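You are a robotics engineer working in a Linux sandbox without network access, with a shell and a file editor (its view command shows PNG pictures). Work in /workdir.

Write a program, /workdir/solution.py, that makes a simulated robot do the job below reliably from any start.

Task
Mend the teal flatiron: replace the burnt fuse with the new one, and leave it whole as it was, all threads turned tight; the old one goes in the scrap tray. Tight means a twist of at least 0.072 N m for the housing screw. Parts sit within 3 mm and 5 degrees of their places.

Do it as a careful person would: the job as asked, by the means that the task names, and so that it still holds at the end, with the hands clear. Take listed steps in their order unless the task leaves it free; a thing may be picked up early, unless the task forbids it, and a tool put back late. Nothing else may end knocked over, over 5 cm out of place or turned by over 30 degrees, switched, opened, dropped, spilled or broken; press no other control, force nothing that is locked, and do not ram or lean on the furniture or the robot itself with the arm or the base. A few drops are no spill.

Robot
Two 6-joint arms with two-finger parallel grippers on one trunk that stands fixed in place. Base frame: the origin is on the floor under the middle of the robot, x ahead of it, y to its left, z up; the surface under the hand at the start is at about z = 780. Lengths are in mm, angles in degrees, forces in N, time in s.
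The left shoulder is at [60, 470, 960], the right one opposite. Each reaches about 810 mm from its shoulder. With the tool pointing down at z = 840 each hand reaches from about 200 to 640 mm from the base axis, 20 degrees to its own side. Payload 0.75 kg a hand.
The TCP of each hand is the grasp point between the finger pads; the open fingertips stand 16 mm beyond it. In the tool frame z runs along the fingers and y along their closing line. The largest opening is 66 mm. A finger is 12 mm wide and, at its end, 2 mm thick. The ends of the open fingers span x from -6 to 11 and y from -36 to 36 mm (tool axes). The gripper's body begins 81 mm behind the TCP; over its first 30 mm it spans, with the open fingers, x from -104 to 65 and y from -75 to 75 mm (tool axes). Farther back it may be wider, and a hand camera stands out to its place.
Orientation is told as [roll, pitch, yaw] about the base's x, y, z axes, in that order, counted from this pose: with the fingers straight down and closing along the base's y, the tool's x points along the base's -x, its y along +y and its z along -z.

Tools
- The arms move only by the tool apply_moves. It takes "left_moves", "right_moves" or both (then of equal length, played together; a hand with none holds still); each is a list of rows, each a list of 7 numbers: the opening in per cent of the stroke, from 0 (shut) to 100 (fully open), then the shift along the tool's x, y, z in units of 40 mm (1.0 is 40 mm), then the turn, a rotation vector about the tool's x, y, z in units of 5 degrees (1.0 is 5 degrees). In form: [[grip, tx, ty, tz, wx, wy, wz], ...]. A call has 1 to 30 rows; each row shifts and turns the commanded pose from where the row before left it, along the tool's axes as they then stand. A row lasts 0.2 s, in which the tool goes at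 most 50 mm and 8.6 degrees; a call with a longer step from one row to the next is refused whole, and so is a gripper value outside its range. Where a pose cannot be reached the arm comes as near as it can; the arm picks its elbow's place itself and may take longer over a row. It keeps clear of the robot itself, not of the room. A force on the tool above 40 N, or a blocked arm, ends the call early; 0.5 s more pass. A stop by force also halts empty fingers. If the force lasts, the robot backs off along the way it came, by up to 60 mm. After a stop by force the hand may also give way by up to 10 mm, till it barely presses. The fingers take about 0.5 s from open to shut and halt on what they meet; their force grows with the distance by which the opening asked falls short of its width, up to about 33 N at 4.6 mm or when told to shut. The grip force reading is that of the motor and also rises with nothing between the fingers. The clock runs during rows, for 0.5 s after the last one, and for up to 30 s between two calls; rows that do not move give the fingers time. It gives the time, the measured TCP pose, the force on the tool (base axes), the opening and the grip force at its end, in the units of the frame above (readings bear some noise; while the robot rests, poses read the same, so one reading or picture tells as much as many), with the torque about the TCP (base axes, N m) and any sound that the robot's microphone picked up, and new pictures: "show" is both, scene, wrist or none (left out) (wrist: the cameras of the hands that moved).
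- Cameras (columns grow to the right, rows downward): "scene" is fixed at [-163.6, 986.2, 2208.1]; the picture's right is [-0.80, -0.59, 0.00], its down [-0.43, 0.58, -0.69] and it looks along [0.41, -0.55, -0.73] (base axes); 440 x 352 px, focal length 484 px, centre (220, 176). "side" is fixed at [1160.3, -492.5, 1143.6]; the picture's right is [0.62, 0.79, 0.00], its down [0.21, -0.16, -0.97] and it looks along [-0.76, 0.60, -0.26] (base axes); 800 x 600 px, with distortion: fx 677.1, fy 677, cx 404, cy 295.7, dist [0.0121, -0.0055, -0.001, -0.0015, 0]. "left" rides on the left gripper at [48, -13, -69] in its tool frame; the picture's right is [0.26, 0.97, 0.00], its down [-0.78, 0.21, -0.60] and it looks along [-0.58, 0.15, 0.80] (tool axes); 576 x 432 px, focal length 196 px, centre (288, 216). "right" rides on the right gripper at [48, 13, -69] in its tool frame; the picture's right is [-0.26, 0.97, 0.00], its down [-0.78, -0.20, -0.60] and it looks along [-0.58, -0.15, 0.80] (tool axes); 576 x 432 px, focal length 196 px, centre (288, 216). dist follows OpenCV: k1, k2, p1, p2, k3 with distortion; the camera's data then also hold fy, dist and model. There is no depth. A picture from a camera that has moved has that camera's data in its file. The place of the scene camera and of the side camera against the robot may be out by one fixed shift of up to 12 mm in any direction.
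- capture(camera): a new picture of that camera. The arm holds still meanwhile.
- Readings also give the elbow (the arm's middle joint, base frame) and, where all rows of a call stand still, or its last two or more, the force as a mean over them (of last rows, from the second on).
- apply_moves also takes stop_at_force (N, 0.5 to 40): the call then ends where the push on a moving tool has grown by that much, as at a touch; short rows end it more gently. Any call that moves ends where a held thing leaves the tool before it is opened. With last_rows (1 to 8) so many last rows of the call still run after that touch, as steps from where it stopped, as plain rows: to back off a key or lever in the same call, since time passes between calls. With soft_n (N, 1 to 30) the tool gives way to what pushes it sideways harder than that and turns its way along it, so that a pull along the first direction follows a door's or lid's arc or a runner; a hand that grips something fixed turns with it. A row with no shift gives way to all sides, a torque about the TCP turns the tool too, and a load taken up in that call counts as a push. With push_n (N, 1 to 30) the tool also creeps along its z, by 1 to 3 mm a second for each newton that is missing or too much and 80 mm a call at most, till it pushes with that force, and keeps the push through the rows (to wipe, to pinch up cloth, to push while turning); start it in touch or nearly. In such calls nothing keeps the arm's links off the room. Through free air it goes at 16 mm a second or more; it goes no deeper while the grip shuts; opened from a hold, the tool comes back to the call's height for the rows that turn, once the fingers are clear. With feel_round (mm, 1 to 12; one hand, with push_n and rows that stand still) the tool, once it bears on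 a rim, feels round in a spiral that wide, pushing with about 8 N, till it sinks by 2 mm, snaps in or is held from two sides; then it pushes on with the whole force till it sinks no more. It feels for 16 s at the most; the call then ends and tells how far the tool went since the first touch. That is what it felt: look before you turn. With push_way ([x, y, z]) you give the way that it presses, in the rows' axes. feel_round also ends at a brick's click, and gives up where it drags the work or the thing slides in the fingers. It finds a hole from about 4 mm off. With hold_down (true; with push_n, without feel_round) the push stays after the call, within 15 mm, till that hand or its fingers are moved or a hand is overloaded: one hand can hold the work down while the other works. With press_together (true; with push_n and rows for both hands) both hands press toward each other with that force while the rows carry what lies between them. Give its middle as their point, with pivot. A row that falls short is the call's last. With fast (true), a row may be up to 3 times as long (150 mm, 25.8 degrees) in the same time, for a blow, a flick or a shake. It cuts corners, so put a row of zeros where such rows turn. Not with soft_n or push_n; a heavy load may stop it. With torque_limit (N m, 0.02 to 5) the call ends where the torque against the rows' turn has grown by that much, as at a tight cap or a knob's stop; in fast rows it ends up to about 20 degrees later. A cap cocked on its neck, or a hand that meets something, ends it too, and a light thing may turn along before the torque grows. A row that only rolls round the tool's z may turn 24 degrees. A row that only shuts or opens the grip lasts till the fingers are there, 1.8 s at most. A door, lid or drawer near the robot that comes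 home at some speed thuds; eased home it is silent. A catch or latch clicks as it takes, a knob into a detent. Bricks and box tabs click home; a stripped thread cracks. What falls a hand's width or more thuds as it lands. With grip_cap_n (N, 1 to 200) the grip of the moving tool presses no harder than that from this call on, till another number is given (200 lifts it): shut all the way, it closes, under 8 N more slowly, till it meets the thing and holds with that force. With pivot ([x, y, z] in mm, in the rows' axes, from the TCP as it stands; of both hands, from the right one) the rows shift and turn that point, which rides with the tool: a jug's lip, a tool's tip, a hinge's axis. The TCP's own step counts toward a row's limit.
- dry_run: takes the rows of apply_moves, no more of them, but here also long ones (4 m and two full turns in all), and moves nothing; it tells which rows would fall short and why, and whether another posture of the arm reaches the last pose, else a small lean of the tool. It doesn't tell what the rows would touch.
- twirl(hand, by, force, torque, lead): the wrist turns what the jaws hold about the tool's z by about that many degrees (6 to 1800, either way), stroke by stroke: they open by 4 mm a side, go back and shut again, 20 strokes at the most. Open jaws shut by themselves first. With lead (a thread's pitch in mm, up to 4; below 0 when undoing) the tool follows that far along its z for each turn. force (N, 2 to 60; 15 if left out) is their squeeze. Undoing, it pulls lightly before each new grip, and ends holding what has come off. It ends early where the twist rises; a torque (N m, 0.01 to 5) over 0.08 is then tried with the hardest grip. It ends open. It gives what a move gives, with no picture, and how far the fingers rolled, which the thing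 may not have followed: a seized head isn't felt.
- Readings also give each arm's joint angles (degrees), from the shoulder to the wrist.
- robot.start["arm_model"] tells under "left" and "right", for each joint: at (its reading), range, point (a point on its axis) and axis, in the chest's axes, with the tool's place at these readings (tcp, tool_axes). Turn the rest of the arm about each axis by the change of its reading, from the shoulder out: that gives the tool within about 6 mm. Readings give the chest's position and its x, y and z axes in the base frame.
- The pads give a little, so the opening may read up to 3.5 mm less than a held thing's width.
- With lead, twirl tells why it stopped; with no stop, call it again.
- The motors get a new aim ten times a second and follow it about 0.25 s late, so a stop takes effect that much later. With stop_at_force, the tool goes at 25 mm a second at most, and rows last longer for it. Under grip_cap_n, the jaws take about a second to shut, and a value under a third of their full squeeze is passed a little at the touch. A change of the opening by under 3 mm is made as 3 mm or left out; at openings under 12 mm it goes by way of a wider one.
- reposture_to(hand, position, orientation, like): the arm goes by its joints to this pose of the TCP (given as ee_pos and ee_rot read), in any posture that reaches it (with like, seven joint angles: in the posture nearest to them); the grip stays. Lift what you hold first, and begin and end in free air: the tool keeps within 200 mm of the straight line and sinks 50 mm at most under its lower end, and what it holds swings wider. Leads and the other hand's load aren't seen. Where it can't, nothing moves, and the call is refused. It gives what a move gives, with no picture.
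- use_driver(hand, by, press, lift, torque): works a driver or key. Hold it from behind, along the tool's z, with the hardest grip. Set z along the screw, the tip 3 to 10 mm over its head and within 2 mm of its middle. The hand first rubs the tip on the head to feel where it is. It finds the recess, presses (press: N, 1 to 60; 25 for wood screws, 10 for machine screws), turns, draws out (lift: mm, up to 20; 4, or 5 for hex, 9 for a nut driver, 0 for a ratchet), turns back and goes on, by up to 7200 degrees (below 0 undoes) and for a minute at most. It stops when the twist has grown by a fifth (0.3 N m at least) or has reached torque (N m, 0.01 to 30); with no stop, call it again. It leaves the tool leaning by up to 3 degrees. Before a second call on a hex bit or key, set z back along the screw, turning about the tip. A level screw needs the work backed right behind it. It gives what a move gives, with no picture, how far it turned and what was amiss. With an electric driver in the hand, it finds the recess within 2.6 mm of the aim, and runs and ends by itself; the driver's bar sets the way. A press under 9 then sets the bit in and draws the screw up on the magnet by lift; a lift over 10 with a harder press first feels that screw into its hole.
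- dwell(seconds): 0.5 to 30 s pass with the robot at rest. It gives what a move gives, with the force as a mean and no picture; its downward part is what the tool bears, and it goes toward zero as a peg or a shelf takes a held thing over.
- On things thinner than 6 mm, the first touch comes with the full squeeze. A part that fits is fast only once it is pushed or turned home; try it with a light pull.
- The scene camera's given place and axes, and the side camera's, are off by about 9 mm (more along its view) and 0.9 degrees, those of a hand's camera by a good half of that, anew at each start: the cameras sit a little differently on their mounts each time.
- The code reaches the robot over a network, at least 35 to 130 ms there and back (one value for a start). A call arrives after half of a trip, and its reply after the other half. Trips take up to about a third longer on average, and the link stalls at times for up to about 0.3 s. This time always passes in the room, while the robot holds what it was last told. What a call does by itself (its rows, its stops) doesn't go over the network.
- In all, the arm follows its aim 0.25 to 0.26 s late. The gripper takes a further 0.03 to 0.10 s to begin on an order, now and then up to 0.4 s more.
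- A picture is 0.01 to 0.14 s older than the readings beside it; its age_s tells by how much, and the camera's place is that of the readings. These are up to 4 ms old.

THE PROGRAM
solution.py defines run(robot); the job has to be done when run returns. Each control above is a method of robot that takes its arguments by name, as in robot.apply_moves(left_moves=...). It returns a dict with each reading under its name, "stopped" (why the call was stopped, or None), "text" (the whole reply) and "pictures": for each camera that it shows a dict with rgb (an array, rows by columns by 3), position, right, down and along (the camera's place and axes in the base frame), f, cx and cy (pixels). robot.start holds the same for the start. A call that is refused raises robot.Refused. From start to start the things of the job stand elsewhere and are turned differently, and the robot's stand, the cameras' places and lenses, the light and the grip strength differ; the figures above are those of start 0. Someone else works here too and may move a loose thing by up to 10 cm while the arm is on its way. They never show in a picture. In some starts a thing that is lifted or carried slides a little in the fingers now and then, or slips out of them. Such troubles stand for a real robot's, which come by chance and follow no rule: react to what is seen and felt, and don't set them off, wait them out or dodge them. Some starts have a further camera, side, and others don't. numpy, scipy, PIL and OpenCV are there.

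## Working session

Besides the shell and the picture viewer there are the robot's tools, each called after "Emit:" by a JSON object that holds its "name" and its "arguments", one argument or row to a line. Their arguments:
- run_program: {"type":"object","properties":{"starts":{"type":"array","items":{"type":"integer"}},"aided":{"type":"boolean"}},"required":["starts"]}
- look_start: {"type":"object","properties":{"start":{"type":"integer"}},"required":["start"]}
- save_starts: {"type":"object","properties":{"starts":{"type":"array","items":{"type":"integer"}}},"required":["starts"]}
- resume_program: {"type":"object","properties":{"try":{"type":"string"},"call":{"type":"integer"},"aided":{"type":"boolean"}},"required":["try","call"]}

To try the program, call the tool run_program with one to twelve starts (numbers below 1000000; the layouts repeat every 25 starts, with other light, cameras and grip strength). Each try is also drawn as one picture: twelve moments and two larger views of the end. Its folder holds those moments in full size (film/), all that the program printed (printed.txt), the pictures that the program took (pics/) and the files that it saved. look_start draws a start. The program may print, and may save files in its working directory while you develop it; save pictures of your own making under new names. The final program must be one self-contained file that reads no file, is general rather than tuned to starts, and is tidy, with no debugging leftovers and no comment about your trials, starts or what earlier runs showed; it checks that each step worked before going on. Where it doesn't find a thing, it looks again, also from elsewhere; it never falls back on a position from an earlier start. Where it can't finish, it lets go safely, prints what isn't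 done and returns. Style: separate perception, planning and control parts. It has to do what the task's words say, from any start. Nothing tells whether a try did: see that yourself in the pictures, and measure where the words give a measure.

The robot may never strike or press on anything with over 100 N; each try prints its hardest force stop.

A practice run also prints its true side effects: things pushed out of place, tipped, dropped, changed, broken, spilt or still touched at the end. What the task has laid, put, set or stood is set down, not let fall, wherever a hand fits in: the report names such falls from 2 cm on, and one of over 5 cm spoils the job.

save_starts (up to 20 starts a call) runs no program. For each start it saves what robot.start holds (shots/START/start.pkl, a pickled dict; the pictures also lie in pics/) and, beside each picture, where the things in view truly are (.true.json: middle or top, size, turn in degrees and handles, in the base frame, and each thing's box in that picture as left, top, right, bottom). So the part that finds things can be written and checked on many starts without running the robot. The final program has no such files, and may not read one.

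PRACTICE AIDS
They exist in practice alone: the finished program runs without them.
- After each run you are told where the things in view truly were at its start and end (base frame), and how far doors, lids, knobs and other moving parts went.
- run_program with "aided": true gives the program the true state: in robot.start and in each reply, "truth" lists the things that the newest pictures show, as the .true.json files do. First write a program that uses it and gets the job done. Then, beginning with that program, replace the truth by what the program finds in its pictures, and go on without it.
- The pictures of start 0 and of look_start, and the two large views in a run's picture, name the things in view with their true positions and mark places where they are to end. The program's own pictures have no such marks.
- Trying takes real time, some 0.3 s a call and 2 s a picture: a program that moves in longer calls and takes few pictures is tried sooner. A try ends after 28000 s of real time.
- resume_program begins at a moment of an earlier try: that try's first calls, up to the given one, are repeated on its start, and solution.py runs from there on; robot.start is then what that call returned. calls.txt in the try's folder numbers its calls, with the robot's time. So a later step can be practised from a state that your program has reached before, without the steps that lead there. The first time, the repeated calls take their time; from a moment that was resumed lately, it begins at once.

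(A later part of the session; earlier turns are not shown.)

View /workdir/v/m.png

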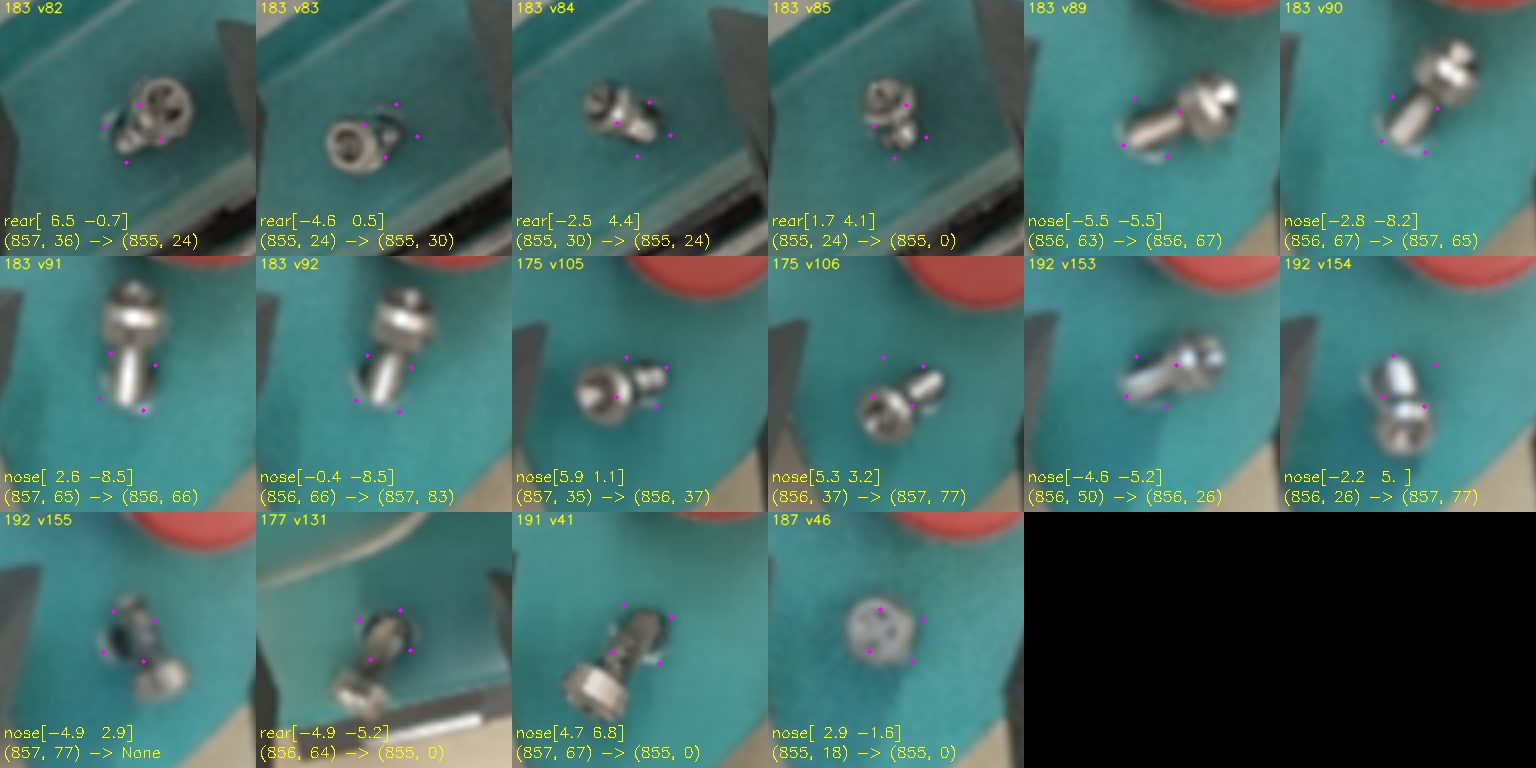

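```bash
cd /workdir; for s in 175 176 177; do echo "--- $s"; sed -n '/== put the housing/,/SEATED/p' runs/063_start$s/log.txt | grep -E "<thread|<creep|<settle.*focus|WATCH|sight|weigh_up|knob|head |<side_view" | sed -n '/knob/,$p' | cut -c1-200 | sed -E 's/^ *[0-9.]+ +//; s/ +/ /g; s/ tz .* gap [0-9.]+//' | head -30; done
```

```text
--- 175
824 knob -0.5
825 sight housing q0.86 n123 d [-0. 0.6 -0.2 -0.4 -0.1 0.3] sd [0.5 0.2 0.2 0.2 0.3 0.2]
825 <weigh_up [-0.9 0. 0.1 0.1 -0.4 -0.3] F[-1.1 0.9 -1.5] 
825 sight iron q0.00 n0 d [0. 0. 0. 0. 0. 0.] sd [1.5 1.5 0.5 0.2 0.2 1. ]
825 sight iron q0.00 n0 d [0. 0. 0. 0. 0. 0.] sd [6. 6. 0.5 0.2 0.2 4. ]
831 <settle [453. 11.7 923.7] e[ 0.1 -0.1 -0.1 0.2 -0.1 0.1] F[ 5.4 -5.6 -2.4] focus e[ 0.2 0.1 -0. 0.2 -0.1 0.1] 
832 <creep drop 4.7 now z 841.3 [452.9 12.6 914.8] F[-4.1 4.1 -2.8] 
832 <thread [452.9 12.6 914.8] e[ 0.2 0.7 -4.9 0.8 0.2 -0. ] F[-4.1 4.1 -2.8] focus e[-0.1 1.7 -4.8 0.8 0.2 -0. ] 
832 <side_view [ 364.3 -122.5 871.5] y90.7 t62.0 
835 sight housing q0.87 n74 d [-0.7 -2.2 -1. -0.1 -0. -0. ] sd [0.3 0.7 1.1 0.2 0.5 0.2]
835 sight iron q0.57 n114 d [-0.2 0.3 -0.5 -0.1 0. 0.1] sd [0.3 0.9 1.4 0.2 0.5 0.3]
835 head [ 3.5 -1.9] in tool [47.6 27.7 84. ]
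835 WATCH v99 x -108 believed 1.9 seen [1.40,2.00] true h [4.0, -18.0, -18.0] screw (856, 34)
854 sight housing q0.84 n125 d [ 0.2 -0.1 -0.3 -0.2 -0.3 0.1] sd [0.4 0.2 0.2 0.1 0.2 0.2]
854 <weigh_up [-0. -0. 0.2 0.3 -0.2 -0.1] F[ 0.5 0.4 -5.2] 
854 sight iron q0.00 n0 d [0. 0. 0. 0. 0. 0.] sd [1.5 1.5 0.5 0.2 0.2 1. ]
854 sight iron q0.00 n0 d [0. 0. 0. 0. 0. 0.] sd [6. 6. 0.5 0.2 0.2 4. ]
861 <settle [452.8 11.7 924.8] e[-0.1 -0.1 0.8 0.1 -0.2 -0. ] F[ 5.7 -6.5 -1.5] focus e[ 0.1 0. 0.9 0.1 -0.2 -0. ] 
862 <creep drop 5.6 now z 843.2 [453. 12.2 917.1] F[ 2. -1. 0.6] 
862 <thread [453. 12.2 917.1] e[ 0.3 0.2 -2.9 0.2 -0.3 0.1] F[ 2. -1. 0.6] focus e[ 0.7 0.5 -2.8 0.2 -0.3 0.1] 
863 sight housing q0.77 n74 d [-1.4 -3.6 -2.5 -0. 0. -0. ] sd [0.3 0.7 1.1 0.2 0.5 0.2]
863 sight iron q0.48 n115 d [ 0.5 -2.3 -0.1 0.2 0. 0.1] sd [0.4 0.9 1.5 0.2 0.5 0.3]
863 head [-0.7 0.2] in tool [45.2 27.6 84.2]
863 WATCH v101 x -108 believed 4.8 seen [2.79,0.20] true h [5.0, -16.0, -16.0] screw (858, 15)
863 <side_view [344.1 64.9 882.5] y90.8 t62.0 
866 sight housing q0.73 n141 d [ 0.4 -1.7 -1.1 0.6 -0. -0. ] sd [0.5 0.4 0.2 0.2 0.2 0.3]
866 sight iron q0.57 n125 d [ 1.9 -1.8 1.9 0.2 -0. -0.1] sd [0.5 0.7 0.8 0.2 0.4 0.3]
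866 head [-0.1 -0.1] in tool [ 50.3 33.7 105.5]
866 WATCH v102 x 81 believed 5.5 seen [3.03,-0.10] true h [4.0, -16.0] screw (858, 15)
884 sight iron q0.88 n173 d [ 2.2 -1.3 0.4 -0.2 0. -0.2] sd [0.5 0.1 0.3 0.1 0.3 0.2]
--- 176
738 knob -2.0
739 sight housing q0.85 n156 d [-0. 0.4 -0.2 -0.2 -0. 0.1] sd [0.4 0.1 0.2 0.1 0.2 0.2]
739 <weigh_up [-0.6 -0. 0.1 0. -0.2 -0.1] F[-5.8 8. -3.9] 
739 sight iron q0.00 n0 d [0. 0. 0. 0. 0. 0.] sd [1.5 1.5 0.5 0.2 0.2 1. ]
739 sight iron q0.00 n0 d [0. 0. 0. 0. 0. 0.] sd [6. 6. 0.5 0.2 0.2 4. ]
742 <settle [404.7 -39.9 925.5] e[ 0.2 -0.3 -0.7 0.4 0.3 0.1] F[ 2. -2.3 -4.2] focus e[-0.1 0.2 -0.6 0.4 0.3 0.1] 
743 <creep drop 4.1 now z 845.7 [404.7 -39.3 919. ] F[ 1.6 0.1 -1.5] 
743 <thread [404.7 -39.3 919. ] e[ 0.4 0.1 -3.1 0.7 0.2 0.1] F[ 1.6 0.1 -1.5] focus e[ 0.1 1. -3. 0.7 0.2 0.1] 
743 <side_view [ 323.3 -178.7 875.7] y91.7 t62.0 
746 sight housing q0.87 n74 d [-1.2 -0.8 -2.4 -0.1 -0. 0.1] sd [0.3 0.7 1.1 0.2 0.5 0.2]
746 sight iron q0.53 n110 d [-0.1 0. -1. 0. -0. 0. ] sd [0.3 0.8 1.4 0.2 0.5 0.3]
746 head [ 4.1 -0.4] in tool [50. 20.5 82.9]
746 WATCH v88 x -108 believed 3.8 seen [2.66,2.60] true h [3.0, -17.0, -19.0] screw (857, 37)
763 sight housing q0.84 n157 d [ 0.1 -1.1 -0.5 -1.1 -0.1 -0.1] sd [0.5 0.1 0.2 0.1 0.3 0.2]
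763 <weigh_up [ 0.1 0. 0.1 0. -1.1 0.1] F[ 3.5 -4.3 -2.8] 
763 sight iron q0.00 n0 d [0. 0. 0. 0. 0. 0.] sd [1.5 1.5 0.5 0.2 0.2 1. ]
763 sight iron q0.00 n0 d [0. 0. 0. 0. 0. 0.] sd [6. 6. 0.5 0.2 0.2 4. ]
789 <settle [404.5 -39. 927. ] e[ 0. 0.4 0.7 -0.6 0.4 -0. ] F[-1. 0.2 -5.7] focus e[-0.5 -0.4 0.6 -0.6 0.4 -0. ] 
790 <creep drop 5.3 now z 844.6 [404.8 -38.2 918.2] F[-3.4 5. -0.8] 
790 <thread [404.8 -38.2 918.2] e[ 0.5 1.1 -4. -0.2 0.6 -0. ] F[-3.4 5. -0.8] focus e[-0.3 0.8 -4. -0.2 0.6 -0. ] 
791 sight housing q0.88 n75 d [-0.4 -1.2 -3.8 0.7 0.1 -0. ] sd [0.3 0.8 1.2 0.2 0.5 0.2]
791 sight iron q0.52 n112 d [-0.5 -0.9 -2.4 0.3 -0. -0.1] sd [0.3 0.8 1.4 0.2 0.5 0.3]
791 head [-1. -0.4] in tool [49.7 19. 83.8]
791 WATCH v90 x -108 believed 4.3 seen [2.09,-0.40] true h [5.0, -19.0, -17.0] screw (855, 0)
791 <side_view [299.2 9.8 884.2] y91.6 t62.0 
794 sight housing q0.69 n139 d [-0.2 0.2 0. 1.4 0. -0.2] sd [0.6 0.4 0.3 0.2 0.2 0.3]
794 sight iron q0.39 n175 d [-0.6 -0.1 0.9 0.1 -0. -0.2] sd [0.5 0.7 0.8 0.2 0.4 0.3]
794 WATCH v91 x 81 believed 3.7 seen None true h [4.0, -18.0] screw (856, 2)
810 sight iron q0.91 n186 d [ 0.7 0.1 0.4 -0.1 0.1 -0.7] sd [0.5 0.1 0.3 0.1 0.3 0.2]
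--- 177
783 knob 0.0
784 sight housing q0.79 n146 d [-0. 0. -0. 0. 0. -0.] sd [0.3 0.1 0.2 0.1 0.2 0.2]
784 <weigh_up [-0. 0. 0. -0. 0. 0.] F[-5. 6.9 -5.3] 
784 sight iron q0.00 n0 d [0. 0. 0. 0. 0. 0.] sd [1.5 1.5 0.5 0.2 0.2 1. ]
784 sight iron q0.00 n0 d [0. 0. 0. 0. 0. 0.] sd [6. 6. 0.5 0.2 0.2 4. ]
811 <settle [356.6 -35.2 921.8] e[-0.4 -0.5 -2. 0.3 0.2 0.1] F[-0.4 0. -4.7] focus e[-0.7 -0.1 -2. 0.3 0.2 0.1] 
812 <creep drop 2.7 now z 844.2 [355. -33.3 917.3] F[ 1.7 -2.2 -1.2] 
812 <thread [355. -33.3 917.3] e[-1.9 1.3 -2.5 0.6 0.3 0. ] F[ 1.7 -2.2 -1.2] focus e[-2.3 2.1 -2.4 0.6 0.3 0. ] 
812 <side_view [ 274.1 -172. 870.8] y90.7 t62.0 
816 sight housing q0.86 n73 d [-1.5 -1.2 -1.7 -0.1 -0. 0.2] sd [0.3 0.6 1.1 0.2 0.5 0.2]
816 sight iron q0.54 n111 d [-0.1 -0. -1. 0. 0.1 0.3] sd [0.3 0.9 1.4 0.2 0.5 0.3]
816 head [-5.2 -0.1] in tool [50.3 25.1 80.2]
816 WATCH v93 x -108 believed 4.6 seen [4.11,3.70] true h [2.0, -16.0, -19.0] screw (858, 47)
834 sight housing q0.82 n148 d [ 0.1 -1.9 -1. -2.2 -0.1 0. ] sd [0.3 0.1 0.2 0.1 0.2 0.2]
834 <weigh_up [ 0. 0. 0.2 0.1 -2.2 0. ] F[-4.2 8. -6.3] 
834 sight iron q0.00 n0 d [0. 0. 0. 0. 0. 0.] sd [1.5 1.5 0.5 0.2 0.2 1. ]
834 sight iron q0.00 n0 d [0. 0. 0. 0. 0. 0.] sd [6. 6. 0.5 0.2 0.2 4. ]
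845 <settle [356.3 -33.7 924.1] e[-0.7 1. 0.1 -0.8 -0.9 -0.1] F[ 1.8 -3.6 -2.3] focus e[ 0.4 0. -0. -0.8 -0.9 -0.1] 
846 <creep drop 4.6 now z 844.1 [357. -33. 917.6] F[-0.5 0.4 0.1] 
846 <thread [357. -33. 917.6] e[ 0.1 1.6 -2.4 -0.6 -0.8 -0.1] F[-0.5 0.4 0.1] focus e[ 1.1 0.7 -2.5 -0.6 -0.8 -0.1] 
847 sight housing q0.76 n73 d [-1.3 -3.5 -0.6 -0.6 -0. 0. ] sd [0.3 0.7 1.1 0.2 0.5 0.3]
847 sight iron q0.52 n122 d [-0.7 -4.2 -2.1 0.2 -0. 0.1] sd [0.3 0.9 1.5 0.2 0.5 0.3]
847 head [-5.2 1.7] in tool [46.9 29.3 81.3]
847 WATCH v95 x -108 believed 6.6 seen [9.61,3.70] true h [5.0, -10.0, -19.0] screw (864, 46)
860 sight housing q0.84 n149 d [-0.1 -0.9 -0.3 -1.1 0.1 0.1] sd [0.3 0.1 0.2 0.1 0.2 0.2]
860 <weigh_up [-0. 0. -0.1 -0.1 -1.1 -0.1] F[-4.8 8.4 -4. ] 
860 sight iron q0.00 n0 d [0. 0. 0. 0. 0. 0.] sd [1.5 1.5 0.5 0.2 0.2 1. ]
860 sight iron q0.00 n0 d [0. 0. 0. 0. 0. 0.] sd [6. 6. 0.5 0.2 0.2 4. ]
891 <settle [357.2 -34.2 925.2] e[ 0.4 0.3 1.3 -0.2 0.6 0. ] F[-0.3 -1.2 -4.1] focus e[-0.3 0. 1.2 -0.2 0.6 0. ] 
892 <creep drop 5.9 now z 843.0 [356.6 -33.5 916.2] F[-0.2 -1. 1.2] 
```

```bash
cd /workdir; wc -l src/*; cat src/f_job.py
```

```text
   127 src/a_geometry.py
    43 src/b_calib.py
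   194 src/c_shapes.py
   519 src/c_vision.py
   497 src/d_plan.py
   252 src/e_arm.py
   811 src/f_job.py
  2443 total


class Job:
    """The steps of the repair."""

    TRIES = 8
    THREAD, PITCH = 6.15, 0.8
    STROKE_OPENING, LIGHT_GRIP, CRADLE_OPENING, WIDE_OPENING = 13.5, 5.5, 18.0, 30.0
    HEAVY, PINCH = 7.3, 2.0

    def __init__(self, robot):
        self.arms = [Arm(robot, side) for side in ("left", "right")]
        self.parts = iron_parts()
        whole = [SOLEPLATE, BURNT_FUSE, SKIRT, TANK, HOUSING, *HEADS.values(), NEEDLE, HEEL]
        self.bench = Bench(Thing(whole, frame((430, 60, 790)), "iron"))
        self.iron, self.tray = self.bench.iron, Thing([TRAY], np.eye(4), "scrap tray")
        self.planner = Planner(self.bench, self.arms)
        self.at_work = list(self.arms)
        self.held = self.grip = self.helper = self.fallen = None
        self.parked, self.side_views = [], {}
        self.out = dict.fromkeys(SCREWS, 0.0)

    def steps(self):
        heel, housing, tank, skirt, old, new, needle = self.parts.values()
        return [
            ("find the iron, the new fuse and the scrap tray", self.survey),
            ("take the heel rest off", lambda: self.take_off(heel, [housing, tank, skirt])),
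            ("free the needle", lambda: self.free_needle(needle)),
            ("undo the nose screw", lambda: self.undo("nose")),
            ("undo the rear screw", lambda: self.undo("rear")),
            ("take the housing off", lambda: self.open_up(housing, [tank, skirt])),
            ("take the tank off", lambda: self.take_off(tank, [skirt])),
            ("take the skirt off", lambda: self.take_off(skirt, [])),
            ("put the burnt fuse in the scrap tray", lambda: self.scrap(old)),
            ("fit the new fuse", lambda: self.put_on(new)),
            ("put the skirt on", lambda: self.put_on(skirt)),
            ("put the tank on", lambda: self.put_on(tank)),
            ("put the housing on", lambda: self.put_on(housing)),
            ("turn the nose screw tight", lambda: self.do_up("nose")),
            ("turn the rear screw tight", lambda: self.do_up("rear")),
            ("push the needle home", lambda: self.seat_needle(needle)),
            ("put the heel rest on", lambda: self.put_on(heel))]

    def run(self):
        steps = self.steps()
        try:
            while steps:
                self.attempt(steps[0][1])
                steps.pop(0)
        except (Stuck, self.arms[0].robot.Refused) as trouble:
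            print("Stopped:", trouble)
            print("Not done:", "; ".join(name for name, _ in steps))
        try:
            self.let_go()
            self.use(None)
        except (Mishap, Stuck) as trouble:
            print("The hands are not at rest:", trouble)

    def attempt(self, step):
        for tries_left in range(self.TRIES)[::-1]:
            try:
                self.let_go()
                self.recover()
                return step()
            except Mishap as mishap:
                if not tries_left:
                    raise Stuck(mishap)

    # Moving

    def use(self, arm):
        """Sends the other arm to rest, unless it holds the iron."""
        for other in [other for other in self.at_work if other not in (arm, self.helper)]:
            self.travel(other, rest_pose(other))
            self.at_work.remove(other)
        if arm and arm not in self.at_work:
            self.at_work.append(arm)

    def travel(self, arm, goal):
        carrying = self.held and self.grip.arm is arm
        path = self.planner.route(arm, goal, *((self.held, self.grip.pose) if carrying else ()))
        if path is None:
            raise Mishap("no clear way for the %s hand" % arm.side)
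        self.check(arm, arm.follow(path))
        arm.resync()

    def check(self, arm, stopped=None):
        """Makes sure that a move went through and that what is carried is still there."""
        if self.held and self.grip.arm is arm:
            self.held.pose = arm.pose @ inverse(self.grip.pose)
            if arm.gap < self.grip.hold.width - 4:
                self.lost()
        if stopped:
            arm.resync()
            raise Mishap(stopped)

    def lost(self):
        part, arm = self.held, self.grip.arm
        self.held, self.fallen = None, part
        self.back_off(arm)
        raise Mishap("the %s slipped from the fingers" % part.name)

    def back_off(self, arm, height=45):
        arm.resync()
        self.check(arm, arm.line(within_reach(arm, raised(arm.pose, height)), 12))

    # Looking

    def look(self, arm, pose=None):
        if pose is not None:
            self.use(arm)
            self.travel(arm, pose)
        view = arm.view()
        arm.gains = arm.gains * view.balance(self.bench.board, self.bench.others())
        return view

    def chart(self, arm, pose):
        """Looks from a pose with the hand wide open, and notes where the board is bare."""
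        arm.opening = arm.STROKE
        view = self.look(arm, pose)
        self.bench.map.update(view, self.bench.others())
        return view

    def overviews(self, points):
        """Views from above of one point after another."""
        for point, turned in points:
            for arm in self.planner.nearest_first(point):
                pose = self.planner.overview(arm, point, turned=turned)
                if pose is not None:
                    yield self.chart(arm, pose)
                    break

    def search(self, thing, near, spread=70.0):
        """Looks for a thing round a place, and then farther and farther from it."""
        def wanted(places):
            return 1 / (1 + (np.linalg.norm(places - near, axis=1) / spread) ** 4)

        for arm, pose, point in itertools.islice(self.planner.lookouts(wanted, 170, self.at_work), 12):
            view = self.chart(arm, pose)
            guess = thing.at(self.bench.laid(thing, point, 0))
            found = candidates([view], guess, self.bench.board, self.bench.others(thing), 170, thing.headings)
            for score, pose in found[:2]:
                if score > max(0.35, 0.8 * found[0][0]) and self.inspect(thing, pose):
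                    return
        raise Stuck("the %s is nowhere to be seen" % thing.name)

    def inspect(self, thing, pose):
        """Looks from close by whether a thing lies about at a pose."""
        known, thing.pose = thing.pose, pose
        for arm, pose in self.planner.close_ups(thing, self.at_work)[:1]:
            if self.bench.seek(thing, [self.look(arm, pose)], 25, thing.headings):
                return True
        thing.pose = known
        return False

    def locate(self, thing, arm, tool, opening):
        """Looks at a thing from over the pose at which the hand is to work on it."""
        before, arm.opening = thing.pose, opening
        pose = self.planner.vantage(arm, thing, tool, opening)
        if pose is None:
            raise Mishap("no place to look from")
        view = self.look(arm, pose)
        if not (self.bench.confirm(thing, [view]) or self.bench.seek(thing, [view], 40, range(-24, 25, 8))):
            if thing in self.parts.values():
                self.fallen = thing
            else:
                self.search(thing, thing.place)
            raise Mishap("the %s is not where it had been" % thing.name)
        if np.linalg.norm(thing.place - apply(before, thing.middle)) > 9 or abs(offset(before, thing.pose)[5]) > 7:
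            raise Mishap("the %s has moved" % thing.name)

    def recover(self):
        """Finds a part that has slipped or been moved. It may be back in its seat, or lie askew."""
        part, iron = self.fallen, self.iron
        if part is None:
            return
        board = self.bench.board.pose[2, 3]
        foot = np.clip(part.pose[2, 3] + part.foot, board, board + POST_TOP)
        part.pose = self.bench.laid(part, part.place, heading(part.pose), foot)
        views = [self.chart(arm, pose) for arm, pose in self.planner.close_ups(part, self.at_work, 160)[:3]]
        seats = part.seats(iron.pose)
        if not self.bench.seek_fallen(part, views, seats):
            part.pose, part.askew = self.bench.laid(part, part.place, heading(part.pose)), False
            self.search(part, part.place)
        self.fallen = None
        self.parked = [other for other in self.parked if other is not part]
        gaps = [np.abs(offset(part.pose, seat)) for seat in seats]
        if not part.snap and any((gap < (9, 9, 3, 2, 2, 5)).all() for gap in gaps):
            self.count_as_seated(part)
        self.bench.confirm(iron, views)

    def survey(self):
        for arm in self.arms:
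            arm.resync()
        self.find_iron()
        views = [view for arm in self.at_work + [arm for arm in self.arms if arm not in self.at_work]
                 for view in self.calibrate(arm)]
        for view in views:
            self.bench.map.update(view, [self.iron])
        self.bench.loose = []
        for thing in (self.tray, self.parts["new fuse"]):
            self.search(thing, apply(self.bench.board.pose, (-200, -50, 0)), 170)
            self.bench.loose.append(thing)

    def find_iron(self):
        for x, y in ((430, 90), (430, -90), (450, 300), (450, -300), (560, 120), (560, -120), (300, 0)):
            point = np.array([x, y, 800.0])
            arm = self.planner.nearest_first(point)[0]
            self.use(arm)
            self.iron.pose = self.bench.board.pose = frame((x, y, 790))
            for radius in (220, 70):
                pose = within_reach(arm, aimed(point, 270, 22, bearing(arm, point)))
                self.check(arm, arm.line(pose, 30))
                view = arm.view()
                view.balance(self.bench.board, [self.iron])
                if not self.bench.seek(self.iron, [view], radius, spread=Bench.UNSURE, reaches=Bench.FAR):
                    break
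                point = self.iron.place * (1, 1, 0) + (0, 0, 800)
                self.iron.pose = self.bench.laid(self.iron, point, heading(self.iron.pose))
            else:
                self.bench.board.pose = self.iron.pose
                return
        raise Stuck("the iron is nowhere to be seen")

    def calibrate(self, arm):
        """Learns an arm's errors from views of the iron, the board and its own fingers."""
        first = not any(other.calibration.values.any() for other in self.arms)
        board, iron, views, found = self.bench.board, self.iron, [], []
        free = (15, 15, 8, 0.01, 0.01, 4) if first else (0.01,) * 6
        for k, pose in enumerate(self.planner.calibration_poses(arm, 8)):
            arm.opening = (66.0, 36.0, 66.0, 16.0)[k % 4]
            view, known = self.look(arm, pose), iron.pose
            if self.bench.seek(iron, [view], 50, (-6, 0, 6), Bench.UNSURE, Bench.FAR):
                views.append(view)
                found += self.bench.sighting(iron, [view], Bench.UNSURE, reaches=(3, 2)).outlines
                iron.pose = known
                calibrate(arm.calibration, [found], [], [iron], [free], 30)
                calibrate(arm.calibration, [found], [], [iron], [free], 3)
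                board.pose = iron.pose if first else board.pose
        if len(views) < 5:
            raise Mishap("too few views of the iron")
        for reach, finger_reach in ((8, 14), (6, 10), (4, 6), (3, 4), (2, 3), (2, 2)):
            outlines = [[Outline(view, thing, [other] + view.fingers).search(reach) for view in views]
                        for thing, other in ((iron, board), (board, iron))]
            fingers = [(Outline(view, view.fingers[k], [view.fingers[1 - k]]).search(finger_reach), k)
                       for view in views for k in (0, 1)]
            calibrate(arm.calibration, outlines, fingers, [iron, board], [free, free], 0.5 * finger_reach)
            if first:
                board.pose = raised(board.pose, iron.pose[2, 3] - board.pose[2, 3])
        if self.bench.sighting(iron, views, (0.01,) * 6, reaches=(2,)).quality < 0.6:
            raise Mishap("the views of the iron do not agree")
        arm.doubt = 0.0
        return views

    # Taking and putting

    def pick(self, part, grip):
        """Grips a part where it lies or sits and lifts it clear."""
        if part in self.bench.loose:
            self.close_on(part, grip)
            height = self.planner.way_up(part)[-1, 2]
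            self.held, self.grip, part.askew = part, grip, False
            return self.back_off(grip.arm, height)
        with self.steadied(grip):
            self.close_on(self.iron, grip)
            self.draw_out(part, grip)

    @contextlib.contextmanager
    def steadied(self, grip):
        """Has the other hand hold the iron down meanwhile, if the grip calls for it."""
        if grip.helper is None:
            yield
            return
        arm, tool = grip.helper
        self.locate(self.iron, arm, self.iron.pose @ tool, 20)
        tool, arm.opening = self.iron.pose @ tool, 0.0
        try:
            self.check(arm, arm.line(raised(tool, 30)))
            self.check(arm, arm.line(raised(tool, 10), 6))
            height, bears = arm.sink(tool, beyond=7, step=4, bearing=8, free=0.0)
            if not bears or abs(height) > 5:
                raise Mishap("the %s hand does not get to hold the iron" % arm.side)
            self.helper, self.bench.hands = arm, [Thing([OTHER_HAND], arm.pose)]
            yield
        finally:
            self.helper, self.bench.hands = None, []
            self.back_off(arm)
            self.use(grip.arm)

    def draw_out(self, part, grip):
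        """Lifts a gripped part out of the iron; puts it back if the iron hangs on it."""
        arm, start = grip.arm, grip.arm.pose
        part.pose = self.iron.pose
        self.iron.shapes = [shape for shape in self.iron.shapes if shape not in part.shapes]
        self.bench.loose.append(part)
        self.held, self.grip = part, grip
        if HOUSING in part.shapes:
            arm.rise(start, 10)
        stopped = arm.line(raised(start, 20), 3)
        caught = part.latched = part.latched and not arm.popped
        self.check(arm, stopped)
        if HOUSING in part.shapes:
            self.weigh_up()
            caught = np.linalg.norm(offset(grip.pose, self.grip.pose)[3:]) > 4
        for shift in self.planner.way_out(part):
            if not caught and arm.force[2] > -self.HEAVY:
                self.check(arm, arm.line(shifted(start, shift), 5))
        if caught or arm.force[2] < -self.HEAVY:
            arm.sink(start, step=5, free=0.0)
            self.leave_in_seat()
            raise Caught("the %s does not come free" % part.name)

    def leave_in_seat(self):
        part = self.held
        self.release()
        self.count_as_seated(part)

    def count_as_seated(self, part):
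        part.askew = False
        self.bench.loose.remove(part)
        self.iron.shapes += part.shapes

    def recheck(self, arm, thing):
        if not self.bench.confirm(thing, [self.look(arm)], Bench.CLOSE):
< truncated lines 334-497 >
... in tries)
                   for gate in part.gates):
                return
            top = shifted(self.iron.pose @ turned, self.planner.way_out(part)[-1] + (0, 0, 6))
            self.check(arm, arm.line(top @ self.grip.pose, 5))
        raise Mishap("the %s does not go in" % part.name)

    def take_aim(self, turned):
        """Measures the held part and the iron in one view. Returns the tool's pose that seats the part."""
        view = self.weigh_up()
        for scale, reaches in ((1, (8, 5, 3, 2)), (4, (18, 12, 8, 5, 3, 2))):
            spread = np.multiply((1.5, 1.5, 0.5, 0.2, 0.2, 1), (scale, scale, 1, 1, 1, scale))
            seen = self.bench.sighting(self.iron, [view], spread, reaches=reaches)
            if seen.quality > 0.55 and seen.count > 60:
                self.iron.pose = seen.pose
                break
        if apply(self.grip.pose, TIP_CORNERS)[:, 2].min() < HOLDER_TOP + 0.5:
            self.held.holds = [hold._replace(floor=hold.floor + 0.7) for hold in self.held.holds]
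            raise Mishap("the fingertips would meet the holder before the %s is home" % self.held.name)
        return self.tool_for(self.iron.pose @ turned)

    def insert(self, part, gate, turned, aside, watched):
        """Lowers the held part through a gate, and after the last one into its seat. Returns whether it went."""
        arm, housing = self.grip.arm, HOUSING in part.shapes
        tool = shifted(self.take_aim(turned), aside)
        focus = apply(inverse(self.grip.pose), gate.point)
        if arm.pose[2, 3] - tool[2, 3] > gate.height + 9:
            self.check(arm, arm.line(raised(tool, gate.height + 8), 4))
        self.check(arm, arm.thread(raised(tool, gate.height), focus, np.clip(70 / part.size, 0.25, 0.8), gate.through))
        arm.sounds = ""
        if gate is not part.gates[-1]:
            went = not arm.sink(raised(tool, gate.height - 9), focus=focus)[1] and self.needle_enters()
        elif housing and watched and not self.screws_enter():
            went = False
        else:
            height, bears = arm.sink(tool, beyond=4.0, bearing=6, focus=focus)
            self.check(arm)
            went = height < 3.5 and bears and self.snap_in(arm, part.snap)
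        if not went:
            arm.resync()
            if housing:
                arm.rise(tool, gate.height + 2)
            self.check(arm, arm.line(raised(tool, gate.height + 9), 4))
        return went

    def snap_in(self, arm, force):
        """Pushes what is under the hand home, if it takes a push. Returns whether it is home."""
        for more in (0, 6, 12) if force else ():
            if "snap" not in arm.sounds:
                arm.press(force + more)
        return not force or "snap" in arm.sounds

    def watch(self, x):
        """The free hand's view from the side of a spot on the held housing's deck, or None if it gets none."""
        self.check(self.grip.arm)
        other = next(arm for arm in self.arms if arm is not self.grip.arm)
        other.opening = other.STROKE
        if x not in self.side_views:
            self.side_views[x] = self.planner.side_view(other, self.held, self.grip, x)
        pose = self.side_views[x]
        if pose is None:
            return None
        if np.linalg.norm(offset(other.pose, pose)) > 12:
            path = self.planner.route(other, pose)
            if path is None:
                self.side_views[x] = None
                return None
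            self.at_work = list(self.arms)
            self.check(other, other.follow(path))
            other.resync()
        return other.view()

    def needle_enters(self):
        """Whether the needle has gone down with the housing, rather than been left standing on the tank."""
        view = self.watch(NEEDLE_X)
        housing = view and self.bench.seen_beside(self.held, view)
        lift = housing and find_knob(view, housing)
        return lift is None or lift < 4

    def screws_enter(self):
        """Whether both screws have found their posts.

        The housing is lowered just so far that their heads show it. Any lower, a screw that missed would topple
        and wedge in its hole.
        """
        arm, waiting = self.grip.arm, list(SCREWS.values())
        for _ in range(4):
            heights = {}
            for x in waiting:
                view = self.watch(x)
                height, lift = view and self.bench.screw_lift(self.held, view, x) or (0, 0)
                if lift > 1.3:
                    return False
                if height > 5.8:
                    heights[x] = height
            if not heights:
                break
            waiting = sorted(heights, key=heights.get)
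            lowest = apply(inverse(self.grip.pose), (waiting[0], 0, DECK))
            self.check(arm, arm.creep(lowest, heights[waiting[0]] - 5.6))
        return True

    # The needle

    def free_needle(self, needle):
        """Pulls the needle out of its catch and leaves it in the housing."""
        self.any_grip(needle)
        grip = next(self.planner.steadied_first(needle, self.planner.first_grips(needle)))
        arm = grip.arm
        with self.steadied(grip):
            self.close_on(self.iron, grip)
            tool = arm.pose
            self.check(arm, arm.line(raised(tool, 12), 3))
            free = arm.popped or grip.helper is not None and arm.force[2] > -5
            arm.sink(raised(tool, 3 * free), step=5)
            arm.grip(grip.hold.opening)
            self.back_off(arm)
        if not free:
            raise Mishap("the needle does not come free")
        self.iron.shapes = [LOOSE_NEEDLE if shape is NEEDLE else shape for shape in self.iron.shapes]
        self.parts["housing"].shapes = [HOUSING, LOOSE_NEEDLE]

    def seat_needle(self, needle):
        self.iron.shapes = [NEEDLE if shape is LOOSE_NEEDLE else shape for shape in self.iron.shapes]
        grip = self.any_grip(needle)
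        arm = grip.arm
        self.locate(self.iron, arm, self.iron.pose @ grip.pose, 20)
        top = apply(self.iron.pose, (NEEDLE_X, 0, NEEDLE.high[2]))
        tool = frame(top, (self.iron.pose @ grip.pose)[:3, :3]) @ frame((-PAD_X, 0, -TIP_Z))
        arm.opening = 6.0
        self.check(arm, arm.line(raised(tool, 14), 10))
        arm.settle(raised(tool, 14), 0.8, 3)
        arm.sounds = ""
        height, _ = arm.sink(tool, beyond=4.0)
        home = height < 6 and self.snap_in(arm, needle.snap)
        self.back_off(arm)
        if not home:
            raise Mishap("the needle does not snap home")

    # The screws

    def rise(self, end):
        return self.PITCH * np.clip(self.out[end], 0, self.THREAD)

    def at_screw(self, stance, roll=0.0, ahead=0.7):
        return stance_pose(stance, self.iron.pose, roll, self.rise(stance.end), ahead)

    def stand_over(self, end):
        """Brings a hand over a screw, and stands the screw up if it leans in its hole."""
        stance = self.planner.turning_stance(end)
        if stance is None:
            raise Stuck("the %s screw is out of reach" % end)
        arm = stance.arm
        self.iron.shapes = [shape for shape in self.iron.shapes if shape is not HEADS[end]]
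        self.locate(self.iron, arm, self.at_screw(stance), self.WIDE_OPENING)
        self.check(arm, arm.line(raised(self.at_screw(stance), 26), 12))
        for _ in range(7):
            self.check(arm, arm.line(raised(self.at_screw(stance), 16), 6))
            arm.grip(self.WIDE_OPENING, 1)
            leaning = self.sight_screw(stance)
            if leaning is None:
                arm.opening = self.STROKE_OPENING + 2
                return stance
            self.stand_up(stance, leaning)
        self.back_off(arm, 25)
        raise Mishap("the %s screw does not stand in its hole" % end)

    def sight_screw(self, stance):
        """Corrects the iron's pose from a view of a screw. Returns how far its head leans aside, or None."""
        view, loose = self.look(stance.arm), self.out[stance.end] > self.THREAD - 1
        known = self.bench.confirm(self.iron, [view], Bench.CLOSE)
        place = apply(self.iron.pose, (SCREWS[stance.end], 0, DECK + HEAD_MIDDLE + self.rise(stance.end)))
        for shapes in [[HOUSING, SCREW_HOLES]] * int(loose and known) + [[HOUSING]]:
            shift = find_head(view, Thing(shapes, self.iron.pose), place, np.eye(3)[:2])
            aside = shift is not None and np.linalg.norm(shift) > 2.5
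            if aside and loose and known:
                return np.r_[shift, 0]
        if shift is not None and not aside:
            self.iron.pose = shifted(self.iron.pose, (*shift, 0))
        elif not known:
            self.back_off(stance.arm, 25)
            raise Mishap("the %s screw is not where it was" % stance.end)
        return None

    def stand_up(self, stance, leaning):
        """Pinches the head of a loose screw that leans in its hole and leads it over the hole.

        A screw that leans far has its tip on the post's rim. Its head is led on, which levers the tip off the rim.
        """
        arm = stance.arm
        past = -unit(leaning) * np.clip(np.linalg.norm(leaning) - 3.3, 0.8, 4.5)
        tool = self.planner.cradle(stance, [leaning, past], self.CRADLE_OPENING)
        if tool is None:
            self.back_off(arm, 25)
            raise Mishap("the fingers have no room at the %s screw" % stance.end)
        arm.opening = self.CRADLE_OPENING
        self.travel(arm, raised(shifted(tool, leaning), 14))
        self.ready(stance, shifted(tool, leaning), 3)
        arm.resync()
        tool = raised(tool, arm.pose[2, 3] - tool[2, 3])
        with arm.pinching(self.PINCH):
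            arm.glide(shifted(tool, past))
        self.back_off(arm, 16)
        self.travel(arm, raised(self.at_screw(stance), 16))

    def astray(self, arm, tool):
        """Whether the fingers stand too far from a screw's middle for a good grip."""
        error = offset(arm.pose, tool)
        return np.linalg.norm(error[:2]) > 1.7 or np.linalg.norm(error[3:]) > 2.5

    def ready(self, stance, tool, bearing):
        """Brings the open fingers round the screw's head and lets them touch the deck."""
        arm = stance.arm
        for _ in range(4):
            height = arm.pose[2, 3] - tool[2, 3]
            if height > 4 or self.astray(arm, tool):
                over = raised(tool, max(height, 4))
                arm.resync()
                self.check(arm, arm.line(over))
                arm.settle(over, 0.7, 2.5, tries=4)
            height, bears = arm.sink(tool, beyond=6, step=2.5, bearing=bearing, free=0.0)
            if height > 3.3:
                break
            if bears and not self.astray(arm, tool):
                return
        self.back_off(arm, 25)
        raise Mishap("the fingers do not get round the %s screw" % stance.end)

    def roll_to(self, stance, roll):
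        stance.arm.roll(roll - turn_of(inverse(self.at_screw(stance)) @ stance.arm.pose)[2], rest=0)

    def turn_screw(self, stance, goal, hard=False):
        """Strokes until a screw should be so many turns out.

        A free thread is run with a light grip, just off the deck. Hard strokes are short and bear on the deck.
        """
        arm, end, misses = stance.arm, stance.end, 0
        sense = np.sign(self.out[end] - goal)
        swing, ahead, shut = (12 * sense, 2.0, 0.0) if hard else (stance.swing * sense, 0.7, self.LIGHT_GRIP)
        self.roll_to(stance, swing)
        while sense * (self.out[end] - goal) > 0:
            tool = self.at_screw(stance, swing, ahead)
            if hard or misses or self.astray(arm, tool) or arm.pose[2, 3] - tool[2, 3] > 1.3:
                self.ready(stance, tool, 5 if hard else 3)
            if not hard:
                arm.resync()
            for _ in range(1 if hard else 5):
                stopped = arm.strokes(3, 2 * swing, self.STROKE_OPENING, shut)
                misses = misses + 1 if stopped or not 6.5 < arm.gap < 10 else 0
                self.out[end] -= (not misses) * 6 * swing / 360 * 0.92 * np.cos(np.radians(stance.lean)) ** 2
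                if misses or sense * (self.out[end] - goal) <= 0 or self.astray(arm, self.at_screw(stance, swing)):
                    break
            arm.grip(self.STROKE_OPENING, 1)
            if self.sight_screw(stance) is not None or misses > 3:
                self.back_off(arm, 25)
                raise Mishap("the fingers do not get the %s screw" % end)

    def resists(self, stance, sense):
        """Whether a screw holds out against two of three firm turns one way."""
        arm, stops = stance.arm, 0
        self.roll_to(stance, -11 * sense)
        self.ready(stance, self.at_screw(stance, -11 * sense, 2.0), 3)
        for tried in range(1, 4):
            arm.resync()
            arm.grip(0, 3)
            stops += 6.5 < arm.gap < 10 and "torque" in (arm.roll(22 * sense, torque_limit=0.02) or "")
            arm.grip(self.STROKE_OPENING, 1)
            if 2 in (stops, tried - stops):
                break
            self.roll_to(stance, -11 * sense)
        return stops == 2

    def stands_out(self, stance, height):
        """Feels whether a screw's head reaches to a height over the deck."""
        arm, over = stance.arm, raised(self.at_screw(stance, ahead=2.0), height)
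        arm.resync()
        self.check(arm, arm.line(over))
        arm.settle(over, 0.8, 0.6)
        arm.grip(self.LIGHT_GRIP, 3)
        there = arm.gap > 6.5
        arm.grip(self.STROKE_OPENING)
        return there

    def undo(self, end):
        free = self.THREAD + 1.2
        if self.out[end] >= free:
            return
        stance = self.stand_over(end)
        for _ in range(4 if self.out[end] < 1 else 0):
            self.turn_screw(stance, self.out[end] + 0.25, hard=True)
            if not self.resists(stance, -1):
                break
            self.out[end] = 0.0
        self.turn_screw(stance, free)
        out = self.stands_out(stance, 5.5)
        self.back_off(stance.arm, 25)
        if not out:
            self.out[end] = 0.0
            raise Mishap("the %s screw has not come out" % end)

    def do_up(self, end):
        self.out[end] = np.clip(self.out[end], 0, self.THREAD)
        stance = self.stand_over(end)
        for goal in -0.3 - 0.7 * np.arange(6):
            self.turn_screw(stance, goal)
            if self.resists(stance, 1):
                break
        self.turn_screw(stance, self.out[end] - 0.9, hard=True)
        tight = self.resists(stance, 1)
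        out = self.stands_out(stance, 4.5)
        self.back_off(stance.arm, 25)
        if out or not tight:
            self.out[end] = self.THREAD * out
            raise Mishap("the %s screw has not gone tight" % end)
        self.iron.shapes.append(HEADS[end])


def spiral(count):
    """Small shifts to try, the nearest first."""
    return [np.sqrt(k) * np.array([np.cos(2.4 * k), np.sin(2.4 * k), 0]) for k in range(count)]


def run(robot):
    Job(robot).run()
```

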